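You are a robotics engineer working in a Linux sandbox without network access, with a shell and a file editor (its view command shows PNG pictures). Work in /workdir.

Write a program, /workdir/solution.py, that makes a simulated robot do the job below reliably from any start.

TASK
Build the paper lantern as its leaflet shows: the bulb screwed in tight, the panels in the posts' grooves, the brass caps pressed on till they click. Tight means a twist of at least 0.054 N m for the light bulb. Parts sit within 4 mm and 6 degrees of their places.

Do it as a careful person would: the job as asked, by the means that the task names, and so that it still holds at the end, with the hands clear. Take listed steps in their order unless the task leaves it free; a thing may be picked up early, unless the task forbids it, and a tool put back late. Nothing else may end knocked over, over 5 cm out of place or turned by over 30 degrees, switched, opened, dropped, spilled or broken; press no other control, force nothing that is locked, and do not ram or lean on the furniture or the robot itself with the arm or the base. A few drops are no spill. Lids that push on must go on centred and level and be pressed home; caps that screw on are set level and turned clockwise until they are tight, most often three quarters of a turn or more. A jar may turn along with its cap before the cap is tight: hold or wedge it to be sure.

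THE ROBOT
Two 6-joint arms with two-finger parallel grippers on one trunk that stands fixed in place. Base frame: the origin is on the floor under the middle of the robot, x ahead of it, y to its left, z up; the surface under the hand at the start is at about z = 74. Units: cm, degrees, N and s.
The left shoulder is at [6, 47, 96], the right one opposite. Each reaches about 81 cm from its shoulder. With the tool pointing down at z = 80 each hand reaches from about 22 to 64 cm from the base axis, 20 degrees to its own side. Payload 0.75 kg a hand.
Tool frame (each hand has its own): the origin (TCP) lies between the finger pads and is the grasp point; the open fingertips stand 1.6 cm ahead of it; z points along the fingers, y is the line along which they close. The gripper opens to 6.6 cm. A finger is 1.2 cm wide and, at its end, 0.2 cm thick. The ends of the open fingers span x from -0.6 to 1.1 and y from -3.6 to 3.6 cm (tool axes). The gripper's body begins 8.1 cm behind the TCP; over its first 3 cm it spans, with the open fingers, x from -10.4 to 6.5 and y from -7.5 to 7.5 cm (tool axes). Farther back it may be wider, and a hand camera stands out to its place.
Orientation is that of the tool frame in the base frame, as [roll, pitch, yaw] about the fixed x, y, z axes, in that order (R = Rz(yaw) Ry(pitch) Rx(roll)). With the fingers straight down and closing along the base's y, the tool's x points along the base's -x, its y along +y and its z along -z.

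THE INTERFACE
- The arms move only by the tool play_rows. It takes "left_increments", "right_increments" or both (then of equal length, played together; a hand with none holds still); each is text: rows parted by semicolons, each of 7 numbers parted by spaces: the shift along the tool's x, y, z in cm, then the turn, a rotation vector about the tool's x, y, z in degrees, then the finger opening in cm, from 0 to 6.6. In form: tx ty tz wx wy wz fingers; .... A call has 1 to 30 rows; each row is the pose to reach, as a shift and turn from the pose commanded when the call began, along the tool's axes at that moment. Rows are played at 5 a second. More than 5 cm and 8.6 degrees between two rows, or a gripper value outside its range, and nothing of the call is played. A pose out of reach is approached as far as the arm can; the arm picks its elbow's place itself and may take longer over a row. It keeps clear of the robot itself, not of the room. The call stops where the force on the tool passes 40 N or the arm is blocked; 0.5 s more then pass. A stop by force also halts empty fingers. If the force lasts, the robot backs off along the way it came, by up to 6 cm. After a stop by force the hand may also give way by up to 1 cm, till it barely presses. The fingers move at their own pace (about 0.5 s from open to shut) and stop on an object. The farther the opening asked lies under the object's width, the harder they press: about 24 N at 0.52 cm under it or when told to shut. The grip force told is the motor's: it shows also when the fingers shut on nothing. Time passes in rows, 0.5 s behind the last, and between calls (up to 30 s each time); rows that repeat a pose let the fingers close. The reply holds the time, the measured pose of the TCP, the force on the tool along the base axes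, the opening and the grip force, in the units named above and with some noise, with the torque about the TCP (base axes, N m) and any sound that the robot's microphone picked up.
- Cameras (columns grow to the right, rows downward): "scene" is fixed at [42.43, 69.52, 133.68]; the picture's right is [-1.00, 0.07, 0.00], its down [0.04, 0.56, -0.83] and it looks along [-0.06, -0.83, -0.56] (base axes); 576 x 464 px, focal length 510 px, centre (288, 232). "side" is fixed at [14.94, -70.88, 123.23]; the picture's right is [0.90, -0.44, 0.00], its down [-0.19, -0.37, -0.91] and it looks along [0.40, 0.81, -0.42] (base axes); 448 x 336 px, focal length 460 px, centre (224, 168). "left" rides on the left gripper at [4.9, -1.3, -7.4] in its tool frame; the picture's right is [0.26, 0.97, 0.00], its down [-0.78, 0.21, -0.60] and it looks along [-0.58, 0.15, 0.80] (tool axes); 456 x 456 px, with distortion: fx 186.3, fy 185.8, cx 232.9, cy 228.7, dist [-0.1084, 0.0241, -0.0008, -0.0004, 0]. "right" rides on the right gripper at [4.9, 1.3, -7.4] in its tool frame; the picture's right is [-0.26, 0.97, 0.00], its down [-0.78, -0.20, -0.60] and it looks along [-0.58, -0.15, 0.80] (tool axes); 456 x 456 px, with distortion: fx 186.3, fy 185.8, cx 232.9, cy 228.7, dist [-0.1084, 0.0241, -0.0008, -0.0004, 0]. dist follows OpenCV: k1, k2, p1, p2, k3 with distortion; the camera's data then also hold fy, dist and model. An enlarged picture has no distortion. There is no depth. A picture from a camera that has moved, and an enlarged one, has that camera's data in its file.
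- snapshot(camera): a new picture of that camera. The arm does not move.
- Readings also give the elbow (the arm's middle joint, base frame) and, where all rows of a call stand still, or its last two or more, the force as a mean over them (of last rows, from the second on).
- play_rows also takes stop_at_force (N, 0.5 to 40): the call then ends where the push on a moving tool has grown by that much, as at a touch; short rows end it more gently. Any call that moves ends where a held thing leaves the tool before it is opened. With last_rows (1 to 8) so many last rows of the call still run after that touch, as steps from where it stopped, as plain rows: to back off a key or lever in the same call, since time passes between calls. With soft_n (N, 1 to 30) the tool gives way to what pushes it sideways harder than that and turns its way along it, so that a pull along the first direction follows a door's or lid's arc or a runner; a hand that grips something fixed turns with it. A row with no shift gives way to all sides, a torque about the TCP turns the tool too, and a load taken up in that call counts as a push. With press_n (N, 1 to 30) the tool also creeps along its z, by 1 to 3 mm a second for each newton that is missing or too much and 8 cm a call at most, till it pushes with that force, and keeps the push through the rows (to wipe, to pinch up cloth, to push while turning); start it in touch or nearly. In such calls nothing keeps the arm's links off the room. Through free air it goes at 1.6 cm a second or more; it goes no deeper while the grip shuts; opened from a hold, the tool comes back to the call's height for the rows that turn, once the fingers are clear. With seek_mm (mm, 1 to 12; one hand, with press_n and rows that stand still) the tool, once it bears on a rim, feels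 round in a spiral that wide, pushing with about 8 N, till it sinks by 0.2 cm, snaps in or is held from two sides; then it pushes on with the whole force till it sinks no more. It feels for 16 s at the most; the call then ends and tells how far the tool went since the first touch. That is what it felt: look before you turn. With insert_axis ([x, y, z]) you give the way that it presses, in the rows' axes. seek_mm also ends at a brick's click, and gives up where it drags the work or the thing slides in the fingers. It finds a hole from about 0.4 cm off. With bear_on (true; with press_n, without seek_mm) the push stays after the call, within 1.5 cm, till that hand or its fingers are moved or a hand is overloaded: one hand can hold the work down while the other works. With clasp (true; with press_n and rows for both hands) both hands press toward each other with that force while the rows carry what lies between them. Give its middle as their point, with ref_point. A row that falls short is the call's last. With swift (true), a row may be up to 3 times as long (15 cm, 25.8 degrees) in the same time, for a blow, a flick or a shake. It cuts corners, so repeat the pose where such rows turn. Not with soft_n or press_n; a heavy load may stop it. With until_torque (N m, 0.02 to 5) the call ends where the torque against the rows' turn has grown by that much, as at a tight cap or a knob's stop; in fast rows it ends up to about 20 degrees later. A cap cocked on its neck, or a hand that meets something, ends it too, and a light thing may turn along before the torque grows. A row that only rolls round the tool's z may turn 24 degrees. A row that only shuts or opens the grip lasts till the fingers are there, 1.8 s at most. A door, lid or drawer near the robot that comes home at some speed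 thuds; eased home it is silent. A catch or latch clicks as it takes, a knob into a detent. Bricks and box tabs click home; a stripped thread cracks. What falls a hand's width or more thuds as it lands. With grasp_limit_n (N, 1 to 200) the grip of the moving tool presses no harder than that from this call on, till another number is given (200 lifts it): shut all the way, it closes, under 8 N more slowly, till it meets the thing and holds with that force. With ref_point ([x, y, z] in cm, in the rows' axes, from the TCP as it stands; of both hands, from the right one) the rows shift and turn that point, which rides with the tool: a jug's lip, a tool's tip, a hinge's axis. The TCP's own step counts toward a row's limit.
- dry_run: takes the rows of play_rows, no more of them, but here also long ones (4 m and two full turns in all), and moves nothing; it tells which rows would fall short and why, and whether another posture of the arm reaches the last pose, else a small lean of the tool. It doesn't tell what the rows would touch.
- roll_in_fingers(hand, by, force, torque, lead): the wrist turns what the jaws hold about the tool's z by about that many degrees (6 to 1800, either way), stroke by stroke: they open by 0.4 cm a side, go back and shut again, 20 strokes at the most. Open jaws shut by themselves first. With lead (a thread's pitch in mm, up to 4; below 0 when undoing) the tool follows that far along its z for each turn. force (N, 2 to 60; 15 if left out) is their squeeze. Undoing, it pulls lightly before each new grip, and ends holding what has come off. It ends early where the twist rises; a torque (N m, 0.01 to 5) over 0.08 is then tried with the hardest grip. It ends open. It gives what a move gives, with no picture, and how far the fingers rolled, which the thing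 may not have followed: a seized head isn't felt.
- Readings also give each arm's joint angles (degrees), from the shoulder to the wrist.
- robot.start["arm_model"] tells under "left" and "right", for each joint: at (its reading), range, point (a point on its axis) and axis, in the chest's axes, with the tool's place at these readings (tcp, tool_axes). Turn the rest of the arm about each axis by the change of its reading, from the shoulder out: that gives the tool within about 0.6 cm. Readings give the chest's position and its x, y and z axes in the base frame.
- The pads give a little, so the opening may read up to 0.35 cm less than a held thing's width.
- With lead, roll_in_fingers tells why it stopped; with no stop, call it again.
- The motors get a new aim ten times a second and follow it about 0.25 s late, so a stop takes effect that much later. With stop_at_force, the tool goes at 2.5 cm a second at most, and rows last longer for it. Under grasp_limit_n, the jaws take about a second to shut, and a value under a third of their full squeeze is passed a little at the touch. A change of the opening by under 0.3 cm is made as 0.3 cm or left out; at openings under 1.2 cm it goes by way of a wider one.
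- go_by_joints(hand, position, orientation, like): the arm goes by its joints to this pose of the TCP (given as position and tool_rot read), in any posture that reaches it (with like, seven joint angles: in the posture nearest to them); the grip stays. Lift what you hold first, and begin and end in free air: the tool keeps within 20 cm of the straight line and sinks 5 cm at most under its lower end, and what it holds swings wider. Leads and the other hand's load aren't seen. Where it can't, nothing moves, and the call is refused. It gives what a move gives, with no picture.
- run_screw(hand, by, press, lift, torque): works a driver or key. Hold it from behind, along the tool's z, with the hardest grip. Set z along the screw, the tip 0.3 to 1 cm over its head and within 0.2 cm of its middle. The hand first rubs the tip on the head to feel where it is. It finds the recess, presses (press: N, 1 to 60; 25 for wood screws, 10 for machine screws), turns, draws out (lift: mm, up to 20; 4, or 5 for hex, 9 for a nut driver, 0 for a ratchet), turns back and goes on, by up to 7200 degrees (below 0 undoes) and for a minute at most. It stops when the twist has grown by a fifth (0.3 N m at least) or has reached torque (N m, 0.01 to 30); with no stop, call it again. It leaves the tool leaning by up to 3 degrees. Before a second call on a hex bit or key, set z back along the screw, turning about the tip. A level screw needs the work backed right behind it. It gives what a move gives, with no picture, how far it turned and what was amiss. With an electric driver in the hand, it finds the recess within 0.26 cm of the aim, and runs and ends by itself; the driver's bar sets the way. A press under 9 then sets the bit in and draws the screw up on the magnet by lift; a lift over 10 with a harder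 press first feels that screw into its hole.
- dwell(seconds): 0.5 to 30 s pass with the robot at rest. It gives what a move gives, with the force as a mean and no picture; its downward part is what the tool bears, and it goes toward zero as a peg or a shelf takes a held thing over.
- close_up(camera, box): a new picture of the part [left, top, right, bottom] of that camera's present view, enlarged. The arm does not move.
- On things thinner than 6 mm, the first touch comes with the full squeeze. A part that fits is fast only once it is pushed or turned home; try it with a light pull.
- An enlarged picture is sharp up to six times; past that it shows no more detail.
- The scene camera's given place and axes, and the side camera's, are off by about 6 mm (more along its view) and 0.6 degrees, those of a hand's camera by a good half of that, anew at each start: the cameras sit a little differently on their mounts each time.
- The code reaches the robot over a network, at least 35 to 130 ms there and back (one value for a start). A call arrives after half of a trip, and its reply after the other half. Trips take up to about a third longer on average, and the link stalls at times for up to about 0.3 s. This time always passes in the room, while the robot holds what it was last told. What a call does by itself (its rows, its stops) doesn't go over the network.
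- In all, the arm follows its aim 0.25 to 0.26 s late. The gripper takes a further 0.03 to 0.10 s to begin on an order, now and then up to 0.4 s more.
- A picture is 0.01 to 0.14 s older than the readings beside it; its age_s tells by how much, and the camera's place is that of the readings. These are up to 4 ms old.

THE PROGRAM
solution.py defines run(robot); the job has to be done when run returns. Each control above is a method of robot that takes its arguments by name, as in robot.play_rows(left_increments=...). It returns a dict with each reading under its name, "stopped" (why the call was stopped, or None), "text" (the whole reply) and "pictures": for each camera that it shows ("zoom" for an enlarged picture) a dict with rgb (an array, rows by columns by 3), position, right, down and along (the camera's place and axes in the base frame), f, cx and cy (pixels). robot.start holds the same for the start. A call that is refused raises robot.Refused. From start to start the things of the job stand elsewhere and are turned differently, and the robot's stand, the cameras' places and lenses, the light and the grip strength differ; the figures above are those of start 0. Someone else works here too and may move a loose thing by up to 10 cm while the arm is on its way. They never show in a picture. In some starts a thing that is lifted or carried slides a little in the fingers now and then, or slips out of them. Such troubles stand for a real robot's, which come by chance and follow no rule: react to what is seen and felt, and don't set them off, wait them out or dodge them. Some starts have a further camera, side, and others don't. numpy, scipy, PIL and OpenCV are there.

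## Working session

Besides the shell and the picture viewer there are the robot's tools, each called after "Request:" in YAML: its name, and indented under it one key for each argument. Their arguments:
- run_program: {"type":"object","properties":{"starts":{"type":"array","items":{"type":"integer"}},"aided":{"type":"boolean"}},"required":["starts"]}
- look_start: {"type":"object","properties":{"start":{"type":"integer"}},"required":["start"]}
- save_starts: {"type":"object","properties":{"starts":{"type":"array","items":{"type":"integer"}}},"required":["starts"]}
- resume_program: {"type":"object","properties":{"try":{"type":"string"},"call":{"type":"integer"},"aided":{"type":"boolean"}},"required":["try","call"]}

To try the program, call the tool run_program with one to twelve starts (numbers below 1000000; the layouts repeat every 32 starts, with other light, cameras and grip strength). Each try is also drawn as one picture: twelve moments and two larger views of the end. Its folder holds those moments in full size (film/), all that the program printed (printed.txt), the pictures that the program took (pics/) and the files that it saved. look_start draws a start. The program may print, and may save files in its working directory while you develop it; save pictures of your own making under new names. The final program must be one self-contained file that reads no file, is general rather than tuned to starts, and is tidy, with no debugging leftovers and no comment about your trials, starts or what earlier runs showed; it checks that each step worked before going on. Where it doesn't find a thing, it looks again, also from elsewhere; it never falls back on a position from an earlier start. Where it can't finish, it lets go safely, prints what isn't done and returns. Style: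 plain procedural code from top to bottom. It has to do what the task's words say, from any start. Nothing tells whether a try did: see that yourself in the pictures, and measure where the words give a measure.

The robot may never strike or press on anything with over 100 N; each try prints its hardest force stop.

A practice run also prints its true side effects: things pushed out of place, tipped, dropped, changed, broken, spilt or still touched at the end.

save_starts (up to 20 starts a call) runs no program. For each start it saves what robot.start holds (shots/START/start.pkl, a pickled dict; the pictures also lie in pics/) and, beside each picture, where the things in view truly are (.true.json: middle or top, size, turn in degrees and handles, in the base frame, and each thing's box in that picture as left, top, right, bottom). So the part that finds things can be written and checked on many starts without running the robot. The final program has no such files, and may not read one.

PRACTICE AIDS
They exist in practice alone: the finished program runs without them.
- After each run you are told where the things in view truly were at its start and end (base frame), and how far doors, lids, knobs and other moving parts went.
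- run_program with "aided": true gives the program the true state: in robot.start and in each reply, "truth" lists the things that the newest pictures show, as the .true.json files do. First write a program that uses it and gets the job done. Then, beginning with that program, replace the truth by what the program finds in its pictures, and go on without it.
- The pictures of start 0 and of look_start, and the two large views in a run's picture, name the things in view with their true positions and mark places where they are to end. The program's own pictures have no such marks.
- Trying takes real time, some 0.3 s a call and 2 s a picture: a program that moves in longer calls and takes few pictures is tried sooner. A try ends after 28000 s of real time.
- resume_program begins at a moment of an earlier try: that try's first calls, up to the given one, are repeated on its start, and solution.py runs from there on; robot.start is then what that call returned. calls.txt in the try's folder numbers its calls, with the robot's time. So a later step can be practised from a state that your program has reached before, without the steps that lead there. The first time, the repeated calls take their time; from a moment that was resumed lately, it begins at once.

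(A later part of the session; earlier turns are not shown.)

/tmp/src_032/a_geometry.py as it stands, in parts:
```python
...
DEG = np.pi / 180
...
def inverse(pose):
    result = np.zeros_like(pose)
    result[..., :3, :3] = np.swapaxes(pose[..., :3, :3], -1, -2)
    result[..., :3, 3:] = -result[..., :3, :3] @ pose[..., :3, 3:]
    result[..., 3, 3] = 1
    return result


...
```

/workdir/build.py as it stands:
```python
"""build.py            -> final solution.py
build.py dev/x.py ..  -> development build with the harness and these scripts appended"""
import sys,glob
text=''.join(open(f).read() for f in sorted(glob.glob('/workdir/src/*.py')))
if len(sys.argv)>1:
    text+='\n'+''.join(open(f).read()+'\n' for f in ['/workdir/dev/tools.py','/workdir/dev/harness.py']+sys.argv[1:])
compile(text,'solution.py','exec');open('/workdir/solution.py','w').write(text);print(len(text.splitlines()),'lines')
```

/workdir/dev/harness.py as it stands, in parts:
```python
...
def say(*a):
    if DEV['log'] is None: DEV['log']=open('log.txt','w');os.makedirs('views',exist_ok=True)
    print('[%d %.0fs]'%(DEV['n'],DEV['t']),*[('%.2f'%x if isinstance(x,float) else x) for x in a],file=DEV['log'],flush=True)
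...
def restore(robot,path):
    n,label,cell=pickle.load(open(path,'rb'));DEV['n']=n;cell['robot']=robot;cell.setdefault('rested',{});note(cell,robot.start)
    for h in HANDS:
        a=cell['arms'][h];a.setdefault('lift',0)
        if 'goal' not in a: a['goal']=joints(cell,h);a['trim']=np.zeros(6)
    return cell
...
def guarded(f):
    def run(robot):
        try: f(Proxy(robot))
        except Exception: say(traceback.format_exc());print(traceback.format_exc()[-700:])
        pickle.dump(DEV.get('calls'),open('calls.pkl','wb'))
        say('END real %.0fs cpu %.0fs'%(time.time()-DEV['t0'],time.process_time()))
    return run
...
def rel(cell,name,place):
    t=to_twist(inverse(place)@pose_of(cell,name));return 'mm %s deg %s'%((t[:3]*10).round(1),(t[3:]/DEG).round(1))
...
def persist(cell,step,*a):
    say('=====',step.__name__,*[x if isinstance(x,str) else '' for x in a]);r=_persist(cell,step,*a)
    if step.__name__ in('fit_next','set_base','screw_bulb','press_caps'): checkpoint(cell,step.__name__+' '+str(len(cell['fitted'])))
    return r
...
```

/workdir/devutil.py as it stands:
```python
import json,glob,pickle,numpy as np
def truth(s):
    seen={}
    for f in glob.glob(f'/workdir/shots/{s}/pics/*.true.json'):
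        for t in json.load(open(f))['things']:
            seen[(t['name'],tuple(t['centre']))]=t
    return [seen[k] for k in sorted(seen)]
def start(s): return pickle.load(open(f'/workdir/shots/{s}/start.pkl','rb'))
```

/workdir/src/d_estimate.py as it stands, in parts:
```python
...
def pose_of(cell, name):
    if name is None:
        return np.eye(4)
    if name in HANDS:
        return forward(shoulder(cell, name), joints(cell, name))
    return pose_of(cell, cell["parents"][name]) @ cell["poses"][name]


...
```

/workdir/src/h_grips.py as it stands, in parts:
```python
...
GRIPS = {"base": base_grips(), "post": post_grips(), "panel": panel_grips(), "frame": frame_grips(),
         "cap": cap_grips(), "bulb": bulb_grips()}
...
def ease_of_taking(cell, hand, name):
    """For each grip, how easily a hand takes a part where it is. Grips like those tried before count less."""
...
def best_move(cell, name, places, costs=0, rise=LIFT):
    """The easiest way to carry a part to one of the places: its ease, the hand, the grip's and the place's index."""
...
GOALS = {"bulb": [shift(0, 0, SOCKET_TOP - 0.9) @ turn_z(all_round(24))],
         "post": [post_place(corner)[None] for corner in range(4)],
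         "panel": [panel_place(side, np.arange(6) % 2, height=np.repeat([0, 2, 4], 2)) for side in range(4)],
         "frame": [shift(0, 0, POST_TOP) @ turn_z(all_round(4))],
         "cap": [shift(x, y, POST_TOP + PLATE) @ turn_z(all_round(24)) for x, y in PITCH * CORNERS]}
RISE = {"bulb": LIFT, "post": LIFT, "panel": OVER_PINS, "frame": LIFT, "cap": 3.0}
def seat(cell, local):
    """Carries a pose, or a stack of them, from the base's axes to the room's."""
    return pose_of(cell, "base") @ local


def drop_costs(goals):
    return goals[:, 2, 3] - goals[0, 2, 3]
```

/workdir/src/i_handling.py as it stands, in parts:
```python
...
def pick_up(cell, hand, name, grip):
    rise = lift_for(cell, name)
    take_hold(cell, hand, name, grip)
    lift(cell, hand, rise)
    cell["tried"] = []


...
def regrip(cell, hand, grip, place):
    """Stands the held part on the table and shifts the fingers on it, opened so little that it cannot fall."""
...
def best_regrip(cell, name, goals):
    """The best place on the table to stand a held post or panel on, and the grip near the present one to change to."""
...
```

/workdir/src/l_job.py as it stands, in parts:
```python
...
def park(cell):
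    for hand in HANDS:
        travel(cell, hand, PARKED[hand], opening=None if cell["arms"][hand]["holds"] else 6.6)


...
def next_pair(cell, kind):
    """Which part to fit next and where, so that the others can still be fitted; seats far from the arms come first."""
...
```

```bash
cd /workdir && cat dev/e12.py dev/harness.py dev/s_full.py lg; ls runs | tail -15; ./lg 032_start43 | cut -c1-150 | sed -n 1,60p
```

```text
exec(open('/workdir/dev/s_full.py').read())
def caps(robot):
    cell=restore(robot,'/workdir/runs/029_start2/cp_0442.pkl' if robot.start['time_s']<880 else '/workdir/runs/029_start4/cp_0470.pkl');cell['snaps']=0
    persist(cell,press_cap,'cap 2')
    for _ in range(3):
        persist(cell,fit_next,'cap');persist(cell,press_cap,list(cell["fitted"].values())[-1])
    park(cell)
run=guarded(caps)
import re,traceback
DEV={'n':0,'t':0,'log':None,'views':0,'t0':time.time(),'last':None,'cell':None}
def say(*a):
    if DEV['log'] is None: DEV['log']=open('log.txt','w');os.makedirs('views',exist_ok=True)
    print('[%d %.0fs]'%(DEV['n'],DEV['t']),*[('%.2f'%x if isinstance(x,float) else x) for x in a],file=DEV['log'],flush=True)
class Proxy:
    def __init__(s,robot): s.r=robot;s.start=robot.start;s.Refused=robot.Refused
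    def __getattr__(s,k):
        def call(**kw):
            try: r=getattr(s.r,k)(**kw)
            except s.Refused as e: say('REFUSED',k,str(e)[:300]);raise
            DEV['n']+=1;DEV['t']=r.get('time_s',DEV['t']);DEV['last']=r
            if k not in('close_up','snapshot'): DEV.setdefault('calls',[]).append((DEV['n'],k,kw,{a:b for a,b in r.items() if a not in('pictures','text','truth')}))
            extra=[l for l in r['text'].splitlines() if not re.match(r'(stops so far|time_s|left_|right_|chest|left joints|right joints|left joints allow)',l) and l.strip() and 'joints allow' not in l]
            if (k not in('close_up','snapshot') and (r['stopped'] or extra)) or 'heard' in r['text']: say('   reply',k,(' | '.join(extra) or r['stopped'])[:300])
            return r
        return call
def bare(cell): return dict(copy_of(cell),robot=None,lenses={k:{a:b for a,b in v.items() if a in('camera','dist','focal','centre','size')} for k,v in cell['lenses'].items()})
def checkpoint(cell,label):
    pickle.dump((DEV['n'],label,bare(cell)),open('cp_%04d.pkl'%DEV['n'],'wb'));say('CHECKPOINT',label)
def restore(robot,path):
    n,label,cell=pickle.load(open(path,'rb'));DEV['n']=n;cell['robot']=robot;cell.setdefault('rested',{});note(cell,robot.start)
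    for h in HANDS:
        a=cell['arms'][h];a.setdefault('lift',0)
        if 'goal' not in a: a['goal']=joints(cell,h);a['trim']=np.zeros(6)
    return cell
_take_view=take_view
def take_view(cell,camera,points):
    v=_take_view(cell,camera,points);v['id']=DEV['n'];v['fits']=[]
    if DEV['log'] is None: say('')
    c=bare(cell);c['doubt']=c['doubt'].astype(np.float32) if 0 else c['doubt'][:6*len(c['slots']),:6*len(c['slots'])]
    pickle.dump((c,v),open('views/%04d.pkl'%v['id'],'wb'));Image.fromarray(v['rgb']).save('views/%04d.jpg'%v['id'],quality=88);return v
_match_shape=match_shape
def match_shape(view,shape,pose,spread,screens=()):
    f=_match_shape(view,shape,pose,spread,screens);DEV.setdefault('fits',[]).append((pose,f));return f
_measure=measure
def measure(cell,view,name,leeway=None,**k):
    DEV['fits']=[];q=_measure(cell,view,name,leeway,**k);F=DEV['fits'];wide=bool(q and len(F)>1 and F[1][1] and F[1][1]['quality']==q);pose,f=F[int(wide)]
    if 'id' in view:
        if f:
            say('   see',view['id'],view['camera'].split()[0],name,'q%.2f n%d s%.0f'%(f['quality'],f['count'],f['surprise']),('WIDER' if wide else '') if q else 'REJECTED',f['twist'][:3],(f['twist'][3:]/DEG).round(1))
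            view['fits'].append((pose@from_twist(f['twist']),f));Image.fromarray(draw(view,view['fits'])).save('views/%04d.jpg'%view['id'],quality=88)
        else: say('   see',view['id'],view['camera'].split()[0],name,'hidden')
    return q
def Q(q): return {k:v and round(float(v),2) for k,v in q.items()}
def brief(T): return '%s yaw %.1f tilt %.1f'%(T[:3,3],heading(T[:3,0] if abs(T[2,2])>.7 else T[:3,2])/DEG,np.arccos(np.clip(T[2,2],-1,1))/DEG)
def guarded(f):
    def run(robot):
        try: f(Proxy(robot))
        except Exception: say(traceback.format_exc());print(traceback.format_exc()[-700:])
        pickle.dump(DEV.get('calls'),open('calls.pkl','wb'))
        say('END real %.0fs cpu %.0fs'%(time.time()-DEV['t0'],time.process_time()))
    return run
import sys;sys.path.insert(0,'/workdir')
from devutil import truth as saved_truth,start as saved_start
def which_start(robot):
    for s in range(32):
        if os.path.exists(f'/workdir/shots/{s}') and np.allclose(saved_start(s)['pictures']['scene']['position'],robot.start['pictures']['scene']['position'],atol=.02): return s

def lean_of(T): return 'lean %d az %d'%(round(np.arccos(min(1,-T[2,2]))/DEG*(1 if T[2,0]<=0 else -1)),round(heading(T[:3,2])/DEG))
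def rel(cell,name,place):
    t=to_twist(inverse(place)@pose_of(cell,name));return 'mm %s deg %s'%((t[:3]*10).round(1),(t[3:]/DEG).round(1))
def photo(cell,camera,points,r=1): return take_view(cell,camera+' camera',round_about(points,r))

def traced(name,show=None,after=None):
    f=globals()[name]
    def g(cell,*a,**k):
        if show: say(name,*show(cell,*a,**k))
        r=f(cell,*a,**k)
        if after: say('  ->',name,*after(r,cell,*a,**k))
        return r
    g.__name__=name;globals()[name]=g
def held(cell,h): return cell['arms'][h]['holds']
traced('pick_up',lambda c,h,n,g,*a:(h,n,lean_of(pose_of(c,n)@GRIPS[kind_of(n)]['taken'][g]),'at',GRIPS[kind_of(n)]['held'][g][:3,3],brief(pose_of(c,n))),lambda r,c,h,*a:('width',c['arms'][h]['width']))
traced('put_down',lambda c,h,p:(h,brief(p)))
traced('let_go',lambda c,h,*a:(h,held(c,h),brief(pose_of(c,held(c,h))),lean_of(pose_of(c,h))))
traced('hover',None,lambda r,c,h,p,*a,**k:(rel(c,held(c,h),p),))
traced('ease_in',None,lambda r,c,h,*s,**k:(rel(c,held(c,h),s[-1][0]),'F',s[-1][1],'read',c['arms'][h]['force']))
traced('line_up',None,lambda r,c,h,onto,pts,*a,**k:(onto,'sd %.3f'%point_doubt(c,onto,held(c,h),pts),rel(c,held(c,h),pose_of(c,onto))))
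traced('in_grooves',None,lambda r,c,h,side:(r,[apply(inverse(pose_of(c,c['fitted']['post',k%4])),apply(pose_of(c,held(c,h)),PANEL_FEET))[:,:2].round(2).tolist() for k in (side,side+1)]))
traced('examine',None,lambda r,c,cam,n,g,spot:(cam,n,spot[:2],r,brief(pose_of(c,n)) if r else ''))
traced('choose_site',None,lambda r,c:(brief(r),'cpu %.0f'%time.process_time()))
traced('is_seated',None,lambda r,c,n,k:(n,k,r,rel(c,n,seat(c,GOALS[kind_of(n)][k][0])) if n in c['poses'] else ''))
traced('calibrate',None,lambda r,c,h,*a:(h,c['angles'][h+' offsets']/DEG,'sd',np.sqrt(np.diag(c['doubt'])[slot(c,h+' offsets')])/DEG))
traced('note_grooves',None,lambda r,c,v,n:(n,c['unread'].get(n,'read yaw %.0f'%(heading(pose_of(c,n)[:3,0])/DEG))))
traced('slide_base',lambda c,p:(brief(p[0]),'->',brief(p[-1])),lambda r,c,p:(brief(pose_of(c,'base')),))
traced('locate_racks',None,lambda r,c:(brief(pose_of(c,'racks')),))
traced('lose',lambda c,n:(n,))
traced('travel',None,None)
_persist=persist
def persist(cell,step,*a):
    say('=====',step.__name__,*[x if isinstance(x,str) else '' for x in a]);r=_persist(cell,step,*a)
    if step.__name__ in('fit_next','set_base','screw_bulb','press_caps'): checkpoint(cell,step.__name__+' '+str(len(cell['fitted'])))
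    return r
_print=print
def print(*a,**k):
    if 'file' not in k: say('!!',*a)
    _print(*a,**k)
def layout_of(cell):
    b=pose_of(cell,'base')[:2,3];r=pose_of(cell,'racks')[:2,3]
    d={s:true_parts(saved_truth(s)) for s in range(32) if os.path.exists(f'/workdir/shots/{s}')}
    s=min(d,key=lambda s:np.linalg.norm(d[s]['base'][:2,3]-b)+np.linalg.norm(d[s]['post 1'][:2,3]+(0,7.8)-r)+abs(wrap(heading(d[s]['base'][:3,0])-heading(pose_of(cell,'base')[:3,0]),np.pi/2))*10)
    return s,d[s]
def compare(cell):
    s,P=layout_of(cell);out=['layout %d'%s]
    for n in KIT:
        if n not in cell['poses']: out.append(n+' MISSING');continue
        T=pose_of(cell,n);k=kind_of(n);m=lambda T:corners_of_shape(SHAPES[k],T).mean(0)
        U=min((P[o] for o in P if kind_of(o)==k),key=lambda U:np.linalg.norm(m(U)-m(T)));ax=2 if k in LYING else 0
        e=np.linalg.norm((m(U)-m(T))[:2]);a=wrap(heading(T[:3,ax])-heading(U[:3,ax]),{'base':np.pi/2,'frame':np.pi,'panel':np.pi}.get(k,2*np.pi))/DEG
        out.append('%s %.1f/%.0f%s'%(n.replace(' ',''),e,a,'<<<' if e>1.2 or abs(a)>8 else ''))
    say('COMPARE',*out)
_survey=survey
def survey(cell):
    try: _survey(cell)
    finally:
        if 'base' in cell['poses'] and 'racks' in cell['poses']: compare(cell)
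    checkpoint(cell,'surveyed')
import inspect
def caller(n=2): return sys._getframe(n).f_code.co_name
_push=push
def push(c,h,s,*a,**k):
    r=_push(c,h,s,*a,**k)
    if caller()=='bear_on_cap': say('  press tips mm',((apply(pose_of(c,h),TIPS)-apply(s[-1][0],TIPS))*10).round(1),apply(pose_of(c,h),TIPS),'F',s[-1][1],'read',c['arms'][h]['force'],'w',c['arms'][h]['width'],r[h+'_grasp_force'])
    return r
traced('roll_wrist',None,lambda r,c,h,a,**k:('%.0f'%(a/DEG),'tq',r[h+'_ft_torque'][2],'w',r[h+'_width'],'g',r[h+'_grasp_force'],'Fz',r[h+'_force'][2],'z',r[h+'_position'][2]))
traced('turn_bulb',lambda c,h,s:('bulb z %.2f'%c['poses']['bulb'][2,3],'base',brief(pose_of(c,'base'))),lambda r,*a:(r,))
traced('watch_base',None,lambda r,c,h:(r and round(r,2),brief(pose_of(c,'base'))))
traced('find_turned',None,lambda r,c:(r,))
traced('is_at',None,lambda r,c,*a,**k:(a[0],r))
traced('pressing_pose',None,lambda r,c,n:(r[0],'opening',r[2],'x',r[1][:3,0],'y',r[1][:3,1],'z',r[1][:3,2]))
traced('cap_gap',None,lambda r,c,n:(n,'gap mm %.2f'%(10*r),'sd %.3f'%point_doubt(c,'frame',n,[(0,0,0)]),'snaps',c['snaps']))
traced('keep_site',lambda c,s:('site',brief(s),'base',brief(pose_of(c,'base'))))
traced('regrip',lambda c,h,g,p:(h,brief(p),lean_of(p@inverse(c['poses'][held(c,h)])),'->',lean_of(p@GRIPS[kind_of(held(c,h))]['taken'][g])))
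run=guarded(run)
#!/bin/bash
# lg RUN [see] : the log of a run, without the ordinary sightings
for f in /workdir/runs/$1*/log.txt; do echo "== $f"; if [ -n "$2" ]; then cat $f; else awk '!/   see /||/REJECTED|WIDER/' $f; fi | sed 's/np.float64//g' | cut -c1-230; done
031_start45
031_start46
031_start47
032_start32
032_start33
032_start34
032_start36
032_start37
032_start39
032_start41
032_start42
032_start43
032_start44
032_start45
032_start46
== /workdir/runs/032_start43/log.txt
[4 8s] ===== find 
[6 8s]    see 6 scene base q0.16 n627 s0 REJECTED [-0.21 -0.1  -0.5 ] [ 0.1 -0.2  0.9]
[6 8s]    see 6 scene base q0.21 n618 s2 REJECTED [ 1.14  0.2  -0.88] [ 0.1  0.2 -0.2]
[6 8s]   -> examine scene camera base [52.5  3. ] True [52.86  1.99 74.  ] yaw 26.8 tilt 0.0
[8 8s]    see 8 side base q0.31 n512 s3 REJECTED [-0.7  -0.67  0.12] [-0.6  0.   0.1]
[8 8s] ===== find 
[10 8s]   -> examine scene camera racks [35. 16.] True [35.76 14.31 73.98] yaw -0.2 tilt 0.1
[10 8s] ===== calibrate left
[30 63s]   -> calibrate left [ 0.23 -0.54  0.08 -1.66  0.39 -1.05] sd [0.63 0.22 0.17 0.08 0.09 0.35]
[31 68s] ===== calibrate right
[52 126s]   -> calibrate right [-0.12  0.11 -0.04 -0.65  0.64  1.63] sd [0.57 0.21 0.13 0.09 0.08 0.35]
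[53 129s] ===== locate_racks
[55 132s]   -> examine left camera racks [35.76 14.31] True [35.88 14.94 74.  ] yaw 2.9 tilt 0.0
[58 132s]    see 58 side post 3 q0.67 n115 s5 WIDER [ 0.06 -0.33 -0.15] [-1.2 -0.5 -4.4]
[58 132s]    see 58 side post 4 q0.03 n172 s0 REJECTED [ 0.03 -0.02 -0.03] [-0.1  0.  -0.1]
[58 132s]    see 58 side panel 1 q0.33 n266 s3 REJECTED [-1.05 -0.18 -0.28] [-0.   0.  -0.1]
[58 132s]    see 58 side panel 2 q0.31 n248 s2 REJECTED [-0.64 -0.11 -0.21] [-0.  -0.1  0. ]
[58 132s]    see 58 side panel 3 q0.29 n168 s10 REJECTED [-1.88 -0.28 -0.63] [0.  0.4 0. ]
[58 132s]    see 58 side panel 4 q0.28 n180 s7 REJECTED [-1.99 -0.37 -0.51] [-0.   0.2 -0.2]
[58 132s]   -> locate_racks [35.94 14.94 74.04] yaw -0.4 tilt 0.1
[58 132s] ===== read_grooves
[60 140s]   -> note_grooves post 1 [0.64 0.  ]
[60 140s]   -> note_grooves post 2 read yaw 0
[60 140s]   -> note_grooves post 3 read yaw 85
[60 140s]   -> note_grooves post 4 read yaw -89
[62 143s]   -> note_grooves post 1 read yaw -90
[64 150s] ===== check_places 
[65 150s] ===== find 
[67 150s]    see 67 scene bulb q0.30 n140 s4 REJECTED [-0.17  1.11 -0.84] [10.3  0.1 -0.6]
[67 150s]    see 67 scene bulb q0.36 n110 s7 REJECTED [-0.08  0.5  -0.41] [ 8.4  4.7 -1.3]
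[67 150s]    see 67 scene bulb q0.24 n143 s7 REJECTED [-0.04 -2.1  -0.27] [-18.9  -0.5   3.4]
[67 150s]    see 67 scene bulb q0.20 n139 s4 REJECTED [0.04 1.13 0.25] [13.6 -2.3 -2.3]
[67 150s]    see 67 scene bulb q0.20 n121 s1 REJECTED [-0.11 -0.14 -0.53] [-3.7 -0.5  0.7]
[67 150s]    see 67 scene bulb q0.22 n140 s4 REJECTED [-0.27 -0.39 -1.4 ] [-5.4 -0.2  1. ]
[67 150s]    see 67 scene bulb q0.22 n141 s6 REJECTED [-0.29 -0.11 -1.47] [ 1.1  2.2 -0.3]
[67 150s]    see 67 scene bulb q0.24 n122 s1 REJECTED [-0.09 -0.67 -0.44] [-2.4 -1.2  0.6]
[67 150s]    see 67 scene bulb q0.23 n147 s9 REJECTED [-0.32  0.87 -1.74] [-1.4  2.3  0.3]
[67 150s]   -> examine scene camera bulb [ 32.29 -20.54] True [ 31.2  -25.17  74.81] yaw 85.0 tilt 79.1
[68 150s]    see 68 scene frame q0.17 n794 s4 REJECTED [-0.09  0.87 -0.03] [  0.1   0.  -14.1]
[68 150s]    see 68 scene frame q0.41 n714 s9 REJECTED [-0.01 -0.26 -0.03] [ 0.1 -0.  25.4]
[68 150s]    see 68 scene frame q0.07 n796 s2 REJECTED [ 0.96  1.05 -0.02] [-0.1 -0.1  0.5]
[68 150s]   -> examine scene camera frame [ 58.8  -18.16] True [ 58.94 -18.64  73.99] yaw 75.6 tilt 0.1
[69 150s]    see 69 scene cap 1 q0.29 n84 s3 REJECTED [ 0.    0.01 -0.11] [-11.8  -1.6  -0. ]
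[69 150s]    see 69 scene cap 1 q0.40 n59 s4 REJECTED [0.   0.32 0.06] [-11.7   0.5   0.1]
[69 150s]    see 69 scene cap 1 q0.40 n57 s1 REJECTED [-0.   -0.36  0.19] [-8.4 -0.2  0. ]
[69 150s]    see 69 scene cap 1 q0.38 n54 s5 REJECTED [ 0.01 -0.88  0.48] [-2.  -0.5 -0. ]
[69 150s]    see 69 scene cap 1 q0.34 n83 s0 REJECTED [0.   0.01 0.08] [-0.3  1.2  0. ]
[69 150s]    see 69 scene cap 1 q0.33 n80 s1 REJECTED [ 0.01  0.43 -0.14] [1.8 1.2 0. ]
[69 150s]    see 69 scene cap 1 q0.27 n79 s3 REJECTED [ 0.01 -0.24 -0.2 ] [ 9.7 -1.2 -0. ]
[69 150s]    see 69 scene cap 1 q0.36 n59 s7 REJECTED [ 0.02 -1.25  0.41] [-6.8  0.2  0. ]
[69 150s]    see 69 scene cap 1 q0.35 n54 s1 REJECTED [-0.23  0.27 -0.  ] [1.2 1.5 0. ]
[69 150s]   -> examine scene camera cap 1 [ 34.34 -10.05] True [35.63 -9.73 74.85] yaw -159.0 tilt 87.8
[70 150s]    see 70 scene cap 2 q0.38 n58 s1 REJECTED [-0.   -0.03  0.1 ] [-7.5  1.  -0. ]
[70 150s]    see 70 scene cap 2 q0.35 n50 s2 REJECTED [0.   0.31 0.25] [ 9.4 -0.5 -0. ]
[70 150s]    see 70 scene cap 2 q0.30 n74 s4 REJECTED [ 0.01 -0.67 -0.37] [ 0.5  2.3 -0. ]
[70 150s]    see 70 scene cap 2 q0.32 n54 s2 REJECTED [-0.    0.31  0.06] [11.1 -0.5  0. ]
[70 150s]    see 70 scene cap 2 q0.39 n77 s4 REJECTED [ 0.   -0.48 -0.05] [-16.6   1.8   0.1]
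[70 150s]    see 70 scene cap 2 q0.36 n52 s1 REJECTED [-0.   -0.43  0.12] [-5.   0.8 -0. ]
[70 150s]    see 70 scene cap 2 q0.36 n59 s1 REJECTED [0.   0.27 0.44] [ 1.6 -0.9 -0. ]
```

```bash
cd /workdir && cat src/g_finding.py
```

```text
# ---------------------------------------------------------------- finding the parts: by colour, then by edges

KIT = ["base", "bulb", "frame"] + [f"{kind} {k}" for kind in ("post", "panel", "cap") for k in (1, 2, 3, 4)]
DARK, ORANGE, BRASS, PALE, WHITE = range(5)
LEAST_MERIT = {"racks": 0.72, "base": 0.8, "frame": 0.8, "bulb": 0.8, "post": 0.8, "cap": 0.92}
LOOKALIKES = {"racks": ["racks"], "base": ["frame"], "frame": ["base"], "bulb": ["base", "panel"], "cap": ["cap"],
              "post": ["post", "panel"]}
LYING = {"cap": shift(-1.35, 0, 0.85) @ turn_y(90 * DEG), "bulb": shift(-3.6, 0, 0.8) @ turn_y(79 * DEG)}


def grid_points(xs, ys, zs):
    return np.stack(combinations(xs, ys, zs), 1).astype(float)


def rim_points(x, y, z):
    points = grid_points(np.linspace(-x, x, 5), np.linspace(-y, y, 5), [z])
    return points[(np.abs(points[:, 0]) == x) | (np.abs(points[:, 1]) == y)]


def all_round(count, period=2 * np.pi):
    return np.arange(count) * period / count


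def colour_pattern(kind):
    """How a part may rest on the table, and probes (points, colour, weight) that tell it by its colours.

    The very first point is one that must show its colour.
    """
    if kind == "base":
        return turn_z(all_round(9, np.pi / 2)), [
            (grid_points([0, -0.8, 0.8], [0, -0.8, 0.8], [4]), PALE, 0.4), (rim_points(6.4, 6.4, 1.6), DARK, 0.7),
            (rim_points(8.8, 8.8, 1.2), DARK, -0.4)]
    if kind == "frame":
        return turn_z(all_round(18, np.pi)), [
            (grid_points([0, -2.5, 2.5], [0], [4]), DARK, 0.3), (rim_points(5.9, 5.9, 0.6), DARK, 0.8),
            (rim_points(7.8, 7.8, 0.5), DARK, -0.4), (grid_points([-2, 2], [-2.4, 0, 2.4], [0]), DARK, -0.25)]
    if kind == "racks":
        slots = [12, 16, 20, 24]
        return turn_z(np.arange(-6, 7, 2) * DEG), [
            (grid_points([0], [2.6, -2.6, 7.8, -7.8], [12, 3, 6, 9, 15, 16.8]), ORANGE, 0.7),
            (grid_points([0], [2.6, -2.6, 7.8, -7.8], [0.5, 18.6]), ORANGE, -0.1),
            (grid_points([-2.4, 0, 2.4], [-10.4, -5.2, 0, 5.2, 10.4], [6, 14]), ORANGE, -0.3),
            (np.r_[grid_points(slots, [2.2, 4.5, 6.8], [13.5]), grid_points(slots, [-0.1, 9.1], [4, 8, 12])], ORANGE, 0.6),
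            (grid_points([10, 18, 26], [-1.8, 10.8], [6, 15]), ORANGE, -0.2)]
    if kind == "post":
        return np.r_[turn_z(all_round(60)) @ shift(-8, 0, 0.8) @ turn_y(90 * DEG), turn_z(all_round(6, np.pi / 2))], [
            (grid_points([0], [0], [8, 0.5, 3, 5.5, 10.5, 13, 15, 16.8]), ORANGE, 1.1),
            (np.r_[grid_points([0], [-2, 2], [1, 5, 10, 15]), grid_points([0], [0], [-1.5])], ORANGE, -0.6)]
    if kind == "bulb":
        return turn_z(all_round(24)) @ LYING[kind], [
            (np.r_[grid_points([0], [0], [3.6, 2.3, 6.6]), grid_points([0], [-1.1, 1.1], [3.6, 5.6])], WHITE, 1.0),
            (np.r_[grid_points([0], [-2.7, 2.7], [2, 5.5]), grid_points([0], [0], [-1, 8.8])], WHITE, -0.6),
            (grid_points([0], [-1.3, 1.3], [0.4]), WHITE, -0.2)]
    return np.r_[turn_z(all_round(24)) @ LYING[kind], [np.eye(4)]], [
        (np.r_[grid_points([0], [0], [1.35, 0.4, 2.3]), grid_points([0], [-0.55, 0.55], [0.25, 1, 1.85])], BRASS, 1.1),
        (np.r_[grid_points([0], [-1.5, 1.5], [0.3, 1.3, 2.3]), grid_points([0], [0], [-0.9, 3.5])], BRASS, -0.6)]


def colour_layers(rgb):
    """Redness, yellowness and brightness, which shade changes little."""
    logs = np.log(cv2.GaussianBlur(rgb, (0, 0), 0.7).astype(np.float32) + 10)
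    return np.array([logs[..., 0] - logs[..., 1], logs[..., 1] - logs[..., 2], logs.mean(2)])


def colour_maps(view):
    """For each colour of the kit, how much each pixel has it. They are judged against the wood of the table."""
    layers = colour_layers(view["rgb"])
    wood = (np.abs(layers[0] - 0.15) < 0.09) & (np.abs(layers[1] - 0.25) < 0.11) & (layers[2] > 4)
    table = np.median(layers[:, wood], axis=1) if wood.mean() > 0.03 else np.array([0.15, 0.25, 4.8])
    red, yellow, bright = layers - table[:, None, None]

    def over(value, softness):
        return np.clip(0.5 + value / softness, 0, 1)

    pale = over(-0.045 - red, 0.05) * over(-0.04 - yellow, 0.07)
    return np.array([
        over(1.1 * red - yellow - 0.1, 0.06) * over(red + 0.125, 0.04) * over(0.07 - yellow, 0.1) * over(0.3 - bright, 0.4),
        over(red - 0.11, 0.07) * over(1.5 * red + 0.08 - yellow, 0.1) * over(yellow, 0.1),
        over(yellow - 1.5 * red - 0.15, 0.12) * over(yellow - 0.14, 0.1),
        pale * over(bright + 0.45, 0.3), pale * over(bright - 0.12, 0.25)])


def covered(cell, view, bodies):
    """Which pixels of an enlarged picture show one of the bodies."""
    pixels = grid_points(np.arange(1, view["size"][0], 3), np.arange(1, view["size"][1], 3), [1])
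    ends = np.c_[(pixels[:, :2] - view["centre"]) / view["focal"], pixels[:, 2]] * 300
    hit = np.zeros(len(ends), bool)
    for body, boxes in bodies:
        camera = inverse(body) @ pose_of(cell, view["camera"])
        hit |= blocked(apply(camera, ends), camera[:3, 3], boxes)
    coarse = hit.reshape(len(range(1, view["size"][0], 3)), -1).T.astype(np.uint8)
    return cv2.resize(coarse, view["size"].tolist(), interpolation=cv2.INTER_NEAREST) > 0


def unexplained_colours(cell, view, kind):
    """The picture's colour maps without the known things that look like a kind of part."""
    known = [(pose_of(cell, name), shape_of(name)["boxes"]) for name in parts(cell, *LOOKALIKES[kind])
             if name not in cell["lost"]]
    known = grown(known, 0.45) + grown(cell["scenery"][:2], 1.5) * (kind != "cap")
    return colour_maps(view) * ~covered(cell, view, known + [(pose, boxes[:1]) for pose, boxes in cell["scenery"][2:]] * (kind == "cap"))


def colour_at(cell, view, colour_map, points):
    """How much of a colour the picture shows at points of the room; nothing where they lie outside it."""
    seen = apply(inverse(pose_of(cell, view["camera"])), points)
    pixels = np.clip(to_pixels(view, seen) + 0.5, 0, view["size"] - 1).astype(int)
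    return colour_map[pixels[..., 1], pixels[..., 0]] * inside_picture(view, seen, 0)


def colour_score(cell, view, maps, probes, poses):
    return sum(weight * colour_at(cell, view, maps[colour], apply(poses, points)).mean(-1)
               for points, colour, weight in probes)


def colour_guesses(cell, view, maps, kind, places):
    """Poses of a part at the places on the table, with how well each suits the picture's colours; best first."""
    rests, probes = colour_pattern(kind)
    middles = np.unique(apply(rests, probes[0][0][0]).round(), axis=0)
    places = places[colour_at(cell, view, maps[probes[0][1]], places[:, None] + middles).max(1) > 0.3]
    scores = np.array([colour_score(cell, view, maps, probes, shift(*places.T) @ rest) for rest in rests])
    rest, place = np.unravel_index(np.argsort(-scores.ravel())[:6000], scores.shape)
    return shift(*places[place].T) @ rests[rest], scores[rest, place], places[place]


def enter_part(cell, camera, name, pose):
    """Enters a part about where a camera shows it."""
    if name == "base" and name in cell["poses"]:
        pose = max(pose @ turn_z(all_round(4)), key=lambda turned: turned[:3, 0] @ cell["poses"][name][:3, 0])
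    corners = corners_of_shape(shape_of(name), pose)
    axes, error = inverse(pose) @ shift(*corners.mean(0)), min(0.3 + 0.05 * np.ptp(corners, axis=0).max(), 1.2)
    set_frame(cell, name, pose, doubt((8, 8, 0.02), (0.1, 0.1, 40), axes) + doubt(0.03, 2) * (kind_of(name) in LYING))
    rows = relation(cell, camera, name)[1]
    near = doubt((error, error, 50), (200, 200, 2 if name == "racks" else 9), axes)
    absorb(cell, rows, rows @ cell["doubt"] @ rows.T + PICTURE_DOUBT, np.linalg.inv(near))
    if kind_of(name) == "post":
        cell["unread"][name] = np.zeros(2)


def fill_racks(cell):
    for name, place in SLOTS.items():
        loose = doubt((0.15, 0.08, 0.03), (2, 0.15, 0.7)) if "panel" in name else doubt((0.08, 0.08, 0.03), (0.5, 0.5, 2))
        set_frame(cell, name, place, loose, "racks")
    cell["unread"] = {post: np.zeros(2) for post in parts(cell, "post")}


def examine(cell, camera, name, guess, spot):
    """Takes a close picture of a guess, and enters the part if both its edges and its colours are there."""
    kind, corners = kind_of(name), corners_of_shape(shape_of(name), guess)
    view = take_view(cell, camera, round_about(np.r_[corners, corners + 15 * Z * (name == "racks")], 1.8))
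    maps, probes = unexplained_colours(cell, view, kind), colour_pattern(kind)[1]
    steps = np.arange(-2, 2.1, 0.2) * (1.7 if name == "racks" else 1)
    places = grid_points(spot[0] + steps, spot[1] + steps, [TABLE])
    poses, scores, _ = colour_guesses(cell, view, maps, kind, places)
    poses, best, best_merit = poses[scores > max(0.3, scores.max(initial=0) - 0.4)], None, LEAST_MERIT[kind]
    for _ in range(12):
        if len(poses) == 0:
            break
        trial = copy_of(cell)
        enter_part(trial, camera, name, poses[0])
        quality = measure(trial, view, name, least_count=36) or 0
        merit = quality + 0.5 * colour_score(trial, view, maps, probes, pose_of(trial, name))
        middle = corners_of(trial, name).mean(0)[None] * (1, 1, 0) + TABLE * Z
        if quality and merit > best_merit and free_places(trial, middle, 0.3, [name, *cell["lost"]], False)[0]:
            best, best_merit = trial, merit
        poses = poses[np.trace(poses[:, :3, :3] @ poses[0, :3, :3].T, axis1=1, axis2=2) < 1 + 2 * np.cos(20 * DEG)]
    if best and name == "racks":
        set_frame(cell, name, best["poses"][name], doubt((0.3, 0.3, 0.03), (0.1, 0.1, 1)))
    elif best:
        cell.update(best, arms=cell["arms"])
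    return best is not None


def free_places(cell, places, radius, without, scenery=True):
    """Which places on the table have no known thing within a radius."""
    poses, halves = box_list(GROUND[1:] + cell["scenery"] * scenery + loose_bodies(cell, without))
    local = ((places[:, None, None] + 1.2 * Z - poses[:, None, :3, 3]) @ poses[:, :3, :3])[:, :, 0]
    return np.linalg.norm(np.maximum(np.abs(local) - halves, 0), axis=2).min(1) > radius


def search_view(cell, camera, missing, places):
    """Looks for the missing parts in one camera's picture of these places. Gives those that are still missing."""
    view = take_view(cell, camera, places)
    missing = list(missing)
    for kind in dict.fromkeys(kind_of(name) for name in missing):
        poses, scores, spots = colour_guesses(cell, view, unexplained_colours(cell, view, kind), kind,
                                              places[free_places(cell, places, 0.5, missing)])
        left, misses = scores > 0.42, 0
        while left.any() and misses < 3 and kind in map(kind_of, missing):
            best, name = np.argmax(left), next(name for name in missing if kind_of(name) == kind)
            if examine(cell, camera, name, poses[best], spots[best]):
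                missing.remove(name)
            else:
                misses += 1
            left &= np.linalg.norm(spots - spots[best], axis=1) > (2.4 if kind == "cap" else 5)
    return missing


def in_sight(cell, camera, points, name=None):
    """Which points, of the room or within a part, a camera sees, and not from too far."""
    pose = pose_of(cell, camera)
    seen = apply(inverse(pose), points)
    lens = cell["lenses"][camera]
    sighted = inside_picture(lens, seen, 20) & (np.linalg.norm(seen, axis=1) < lens["focal"][0] / 3.6)
    for body, boxes in screens(cell, camera, name):
        sighted &= ~blocked(apply(inverse(body), points), apply(inverse(body), pose[:3, 3]), boxes)
    return sighted


def bench(cell):
    """The places on the table where a part of the kit may be."""
    if "racks" in cell["poses"]:
        return apply(pose_of(cell, "racks"), grid_points(np.arange(-9, 42, 0.5), np.arange(-49, 28, 0.5), [0]))
    return grid_points(np.arange(23, 72, 0.5), np.arange(-62, 48, 0.5), [TABLE])


def fixed_cameras(cell):
    return [camera for camera in cell["lenses"] if camera.split()[0] not in HANDS]


def free_hands(cell):
    return [hand for hand in HANDS if not cell["arms"][hand]["holds"]]


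def nearest_free_hand(cell, name):
    middle = pose_of(cell, name)[:3, 3]
    return min(free_hands(cell), key=lambda hand: np.linalg.norm(pose_of(cell, hand)[:3, 3] - middle))


def find_parts(cell, missing, near=None, rounds=10):
    """Searches the table, or its part near a point, for parts. Gives those that were not found."""
    places = bench(cell)
    places = places if near is None else places[np.linalg.norm(places - near, axis=1) < 16]
    samples = cell["random"].permutation(places)[::20]
    samples = samples[free_places(cell, samples, 1, missing)] + Z
    unseen = np.ones(len(samples))
    cameras = fixed_cameras(cell) if near is None else sorted(cell["lenses"], key=lambda camera: np.linalg.norm(
        pose_of(cell, camera)[:3, 3] - near) / cell["lenses"][camera]["focal"][0])
    for turn in range((len(cameras) + rounds) * (len(samples) > 0)):
        if not missing:
            break
        if turn < len(cameras):
            camera = cameras[turn]
        else:
            target = samples[cell["random"].choice(len(samples), p=unseen / unseen.sum())]
            options = [(hand, q) for hand in free_hands(cell) for q in viewpoints(cell, hand, target, (28, 48), 4, count=20)]
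            if not options:
                continue
            hand, q = max(options, key=lambda option: unseen @ in_sight(
                imagine_at(cell, *option), option[0] + " camera", samples))
            if not go_look(cell, hand, q):
                continue
            camera = hand + " camera"
        sighted = in_sight(cell, camera, samples)
        if sighted.any():
            unseen[sighted] *= 0.15 if turn >= len(cameras) else 0.5
            missing = search_view(cell, camera, missing, places[cKDTree(samples[sighted]).query(places)[0] < 5])
    return missing


def locate_racks(cell):
    """Looks at the row of posts from its side, which tells best where the racks are, and enters what stands in them."""
    rack = pose_of(cell, "racks")
    fronts = apply(rack, grid_points([-1.5], [-10, -5, 0, 5, 10], [3, 10, 19]))

    def worth(option):
        trial, camera = imagine_at(cell, *option), option[0] + " camera"
        sight = unit(fronts.mean(0) - pose_of(trial, camera)[:3, 3])
        return in_sight(trial, camera, fronts).mean() + 0.5 * sight @ rack[:3, 0] - joint_travel(cell, *option) / 600

    options = [(hand, q) for hand in HANDS for q in viewpoints(cell, hand, fronts.mean(0), (26, 42), 4.5)]
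    hand, q = max(options, key=worth, default=(None, None))
    insist(hand and go_look(cell, hand, q), "no free way")
    trial = dict(copy_of(cell), scenery=[])
    for name in ["racks", *SLOTS]:
        del trial["poses"][name]
    insist(examine(trial, hand + " camera", "racks", rack, rack[:3, 3]), "the racks are not seen")
    fill_racks(trial)
    set_scenery(trial)
    shown = round_about(np.concatenate([corners_of(trial, name) for name in SLOTS]), 1)
    seen = look(trial, hand + " camera", list(SLOTS), shown)
    insist(sum((seen[post] or 0) > 0.55 for post in parts(trial, "post")) >= 3, "the posts are not seen")
    cell.update(trial, arms=cell["arms"])


def check_cameras(cell):
    """Learns where the fixed cameras really are. One that does not show the base as expected is given up."""
    racks = round_about(np.concatenate([corners_of(cell, name) for name in SLOTS]), 1)
    for camera in fixed_cameras(cell):
        if look(cell, camera, ["base"], round_about(corners_of(cell, "base"), 2.5))["base"]:
            look(cell, camera, list(SLOTS), racks)
        elif point_doubt(cell, camera, "base", [(0, 0, 0)]) > 0.5 and len(fixed_cameras(cell)) > 1:
            del cell["lenses"][camera]


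def is_at(cell, name, pose, parent):
    """Looks whether a lost part is at this pose on a parent, and enters it there if so."""
    lost = {key: cell[key][name] for key in ("poses", "parents", "lost")}
    set_frame(cell, name, pose, doubt(0.15, 2), parent)
    points = shape_of(name)["boxes"][0]
    for helper in (None, nearest_free_hand(cell, name)):
        if (sharpen(cell, name, parent, points, 0.05, [name], helper, rounds=2)[name] or 0) > 0.6:
            return True
        set_frame(cell, name, pose, doubt(0.15, 2), parent)
    for key, value in lost.items():
        cell[key][name] = value
    return False


def find_turned(cell):
    """Looks whether the base is still about where it was, but turned, and enters it so if it is."""
    inner = apply(pose_of(cell, "base"), rim_points(6, 6, BASE_TOP + 0.2))
    for camera in sorted(cell["lenses"], key=lambda camera: -in_sight(cell, camera, inner, "base").mean())[:2]:
        view, trials = take_view(cell, camera, round_about(corners_of(cell, "base"), 3.5)), []
        for angle in np.arange(-45, 31, 15) * DEG:
            trial = copy_of(cell)
            turn_frame(trial, "base", angle)
            loosen(trial, "base", doubt((0.4, 0.4, 0.02), (0.1, 0.1, 6)))
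            trials.append((measure(trial, view, "base", least_count=220) or 0, trial))
        quality, trial = max(trials, key=lambda option: option[0])
        if quality > 0.52:
            cell.update(trial, arms=cell["arms"])
            cell["lost"].pop("base", None)
            return True
    return False


def locate_lost(cell):
    """Seeks each lost part where it last rested, near where it was lost, and then anywhere."""
    for name, spot in list(cell["lost"].items()):
        if not (find_turned(cell) if name == "base" else name in cell["rested"] and is_at(cell, name, *cell["rested"][name])):
            insist(kind_of(name) in LOOKALIKES and not (find_parts(cell, [name], spot, 5) and find_parts(cell, [name])),
                   f"{name} is not found")
        if name in cell["unread"]:
            read_grooves(cell)


def check_places(cell, names):
    """Looks with the fixed cameras whether parts are still where they were, and seeks those that are not."""
    for name in names:
        points, quality = round_about(corners_of(cell, name), 1.5), None
        inner = (corners_of(cell, name) + corners_of(cell, name).mean(0)) / 2
        for camera in fixed_cameras(cell):
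            if not quality and in_sight(cell, camera, inner, name).mean() > 0.7:
                quality = look(cell, camera, [name], points)[name]
        if quality == 0:
            lose(cell, name)
    locate_lost(cell)


def set_scenery(cell):
    """Keeps the arms off what is no part of the job: the leaflets behind the kit and the other kits beside it."""
    if "racks" not in cell["poses"]:
        cell["scenery"], cell["ceiling"] = [], [(np.eye(4), np.array([((22, -90, 70), (90, 90, 93)),
                                                                       ((66, -90, 70), (90, 90, 108))], float))]
        return
    rack = pose_of(cell, "racks")
    leaning = np.array([((0, 0, 0), (12, 100, 34))], float)
    cell["scenery"] = [(rack @ shift(33.7, -25, 0) @ turn_y(28 * DEG), leaning),
                       (rack @ shift(28.5, -149, 0) @ turn_y(28 * DEG), leaning),
                       (rack, np.array([((-1, -110, 0), (20, -43.2, 8.6)), ((-2, -110, 0), (20.7, -42.7, 1.7)),
                                        ((-9, -110, 0), (-1, -53, 5)), ((-1.8, -36.6, 0), (2.7, -32.5, 2)),
                                        ((2.5, 15.2, 0), (26, 38, 5.5)), ((-9, 32, 0), (34, 90, 12))], float))]
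    cell["ceiling"] = []


# ---------------------------------------------------------------- which way the posts' grooves face
# Of two opposite sides of a post, just one is grooved. So each side that is seen tells about one axis.

def sides_in_view(cell, view, name):
    """For each side of a post, rows of three pixels: on its middle line and on the strips beside a groove there."""
    pose, _, _, hiding = sighting(cell, view["camera"], name)
    sides = []
    for turn in turn_z(all_round(4)):
        side = pose @ turn
        points = edge_samples(view, GROOVE_LINE, side, [(turn.T @ body, boxes) for body, boxes in grown(hiding, 0.4)])[0]
        eye = inverse(side)[:3, 3]
        width = 0.6 * np.cos(heading(eye)) * view["focal"][0] / np.linalg.norm(eye - 9 * Z)
        points = points[np.full(len(points), width > 4 and abs(heading(eye)) < 55 * DEG)]
        sides.append(to_pixels(view, apply(side, points[:, None] + np.outer((0, -0.55, 0.55), Y))))
    return sides


def note_grooves(cell, view, name):
    """Adds a picture's evidence on a post's grooves; with enough of it, turns the post's axes to face them."""
    signs, red = cell["unread"][name].copy(), np.log(cv2.GaussianBlur(view["rgb"], (0, 0), 0.7)[..., 0] + 10.0)
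    for k, pixels in enumerate(sides_in_view(cell, view, name)):
        if len(pixels):
            columns, rows = np.clip(pixels + 0.5, 0, view["size"] - 1).astype(int).T
            darker = np.median((red[rows[1:], columns[1:]] - red[rows[0], columns[0]]).min(0))
            signs[k % 2] += np.clip((darker - 0.22) / 0.18, -1, 1) * min(len(pixels) / 25, 1) * (1 if k < 2 else -1)
    cell["unread"][name] = signs
    if np.abs(signs).min() > 0.7:
        turn_frame(cell, name, heading(np.sign(signs)) - np.pi / 4)
        del cell["unread"][name]


def read_grooves(cell):
    for _ in range(8):
        posts = list(cell["unread"])
        if not posts:
            return
        shown = round_about(np.concatenate([corners_of(cell, post) for post in posts]), 0.5)
        options = [(hand, q) for hand in free_hands(cell) for q in viewpoints(cell, hand, shown.mean(0), (16, 36), 3, count=25)]
        worth = []
        for hand, q in options:
            trial = imagine_at(cell, hand, q)
            view = imagine_view(trial, hand + " camera", shown)
            news = [min(len(pixels) / 30, 1) for post in posts for k, pixels in enumerate(sides_in_view(trial, view, post))
                    if abs(cell["unread"][post][k % 2]) <= 0.7]
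            worth.append(sum(news) - joint_travel(cell, hand, q) / 200)
        hand, q = options[np.argmax(worth)] if options else (None, None)
        if hand and go_look(cell, hand, q):
            view = take_view(cell, hand + " camera", shown)
            for post in [post for post in posts if measure(cell, view, post, leeway_of(cell, post))]:
                note_grooves(cell, view, post)
    insist(not cell["unread"], "the grooves of the posts are not seen")
```

```bash
cd /workdir && grep -h CHECKPOINT runs/032_start43/log.txt runs/032_start33/log.txt | cut -c1-80; ./lg 032_start43 | grep -n "pick_up\|!!" | cut -c1-200 | head -40
```

```text
[72 150s] CHECKPOINT surveyed
[104 232s] CHECKPOINT set_base 0
[124 270s] CHECKPOINT fit_next 1
[214 406s] CHECKPOINT screw_bulb 1
[254 461s] CHECKPOINT fit_next 2
[292 518s] CHECKPOINT fit_next 3
[312 547s] CHECKPOINT fit_next 4
[338 599s] CHECKPOINT fit_next 5
[363 656s] CHECKPOINT fit_next 6
[387 705s] CHECKPOINT fit_next 7
[78 152s] CHECKPOINT surveyed
[94 201s] CHECKPOINT set_base 0
[143 284s] CHECKPOINT fit_next 1
[209 387s] CHECKPOINT screw_bulb 1
[233 428s] CHECKPOINT fit_next 2
[257 467s] CHECKPOINT fit_next 3
[278 509s] CHECKPOINT fit_next 4
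[300 540s] CHECKPOINT fit_next 5
[328 597s] CHECKPOINT fit_next 6
[356 659s] CHECKPOINT fit_next 7
[447 861s] CHECKPOINT fit_next 8
[473 908s] CHECKPOINT fit_next 9
[495 938s] CHECKPOINT fit_next 10
[519 976s] CHECKPOINT fit_next 11
[537 1006s] CHECKPOINT press_cap 11
[557 1040s] CHECKPOINT fit_next 12
[570 1058s] CHECKPOINT press_cap 12
[594 1096s] CHECKPOINT fit_next 13
[605 1110s] CHECKPOINT press_cap 13
[713 1314s] CHECKPOINT fit_next 14
[727 1333s] CHECKPOINT press_cap 14
83:[72 150s] pick_up right cap 3 lean -10 az 86 at [-0.88  0.    1.76] [41.06  1.77 74.85] yaw -93.3 tilt 90.3
85:[79 190s]   -> pick_up width 1.57
103:[104 232s] pick_up right bulb lean -31 az -77 at [-0.11  0.03  5.79] [ 31.25 -25.36  74.81] yaw 84.9 tilt 79.3
105:[113 251s]   -> pick_up width 3.41
167:[214 406s] pick_up left post 3 lean 40 az -4 at [-0.   -0.23 11.19] [35.93 17.57 74.01] yaw 85.4 tilt 0.4
169:[221 421s]   -> pick_up width 1.48
196:[254 461s] pick_up right post 1 lean 40 az 0 at [0.   0.23 9.69] [35.89  7.07 74.05] yaw -89.6 tilt 0.3
198:[262 477s]   -> pick_up width 1.50
222:[292 518s] pick_up left post 4 lean 30 az 0 at [ 0.    0.26 14.15] [36.   22.73 74.  ] yaw -89.5 tilt 0.3
224:[299 527s]   -> pick_up width 1.50
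236:[312 547s] pick_up left post 2 lean 30 az 0 at [0.26 0.   9.65] [35.92 12.3  74.02] yaw 0.5 tilt 0.3
238:[322 574s]   -> pick_up width 1.50
252:[338 599s] pick_up left panel 2 lean -20 az -95 at [ 0.28  0.   13.  ] [52.06 19.33 74.45] yaw 89.4 tilt 1.5
254:[346 617s]   -> pick_up width 0.39
270:[363 656s] pick_up left panel 3 lean -20 az -85 at [ 0.28  0.   13.  ] [56.09 19.28 74.43] yaw 89.4 tilt 2.0
272:[371 675s]   -> pick_up width 0.39
288:[387 705s] pick_up left panel 1 lean -50 az -89 at [-1.31  0.   12.87] [48.04 19.34 74.46] yaw 89.4 tilt 2.1
291:[395 715s]   -> pick_up width 0.39
374:[484 897s] !! Trouble: the base has moved.
391:[489 898s] !! Trouble: panel 1 is held so that it cannot be put anywhere.
392:[490 900s] !! Trouble: panel 1 is held so that it cannot be put anywhere.
393:[491 901s] !! Trouble: panel 1 is held so that it cannot be put anywhere.
394:[492 902s] !! Trouble: panel 1 is held so that it cannot be put anywhere.
395:[492 902s] !! Trouble: panel 1 is held so that it cannot be put anywhere.
396:[492 902s] !! Trouble: panel 1 is held so that it cannot be put anywhere.
397:[492 902s] !! Stopped: a step has failed again and again.
399:[492 902s] !! Stopped: the place for panel 1 is taken.
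400:[494 913s] !! Not done: panel, frame, cap.
```

```bash
cd /workdir && cat > dev/e13.py <<'E'
exec(open('/workdir/dev/s_full.py').read())
def go(robot):
    cell=restore(robot,'/workdir/runs/032_start33/cp_0278.pkl');cell['snaps']=0;cell.setdefault('tried',[])
    for kind in ('post','panel'):
        name,k=next_pair(cell,kind)
        goals=seat(cell,GOALS[kind][k])
        score,hand,grip,goal=best_move(cell,name,goals,drop_costs(goals),RISE[kind])
        G=GRIPS[kind];taking=ease_of_taking(cell,hand,name)
        ch=inverse(G['taken'][grip])@G['taken']
        ang=np.arccos(np.clip(ch[:,2,2],-1,1))/DEG
        other=np.argmax(np.where((ch[:,1,1]>.9)&(np.linalg.norm(ch[:,:3,3],axis=1)<1.6)&(ang>25),taking,-np.inf))
        say('planned',grip,'other',other,ang[other],taking[other])
        pick_up(cell,hand,name,other)
        t=time.process_time();r=best_regrip(cell,name,goals);say('best_regrip',r[:3],time.process_time()-t)
        regrip(cell,hand,*r[2:])
        say('after',rel(cell,name,pose_of(cell,hand)@inverse(G['held'][r[2]])))
        persist(cell,fit_next,kind)
    park(cell)
run=guarded(go)
E
python3 build.py dev/e13.py
```

```text
3025 lines
```

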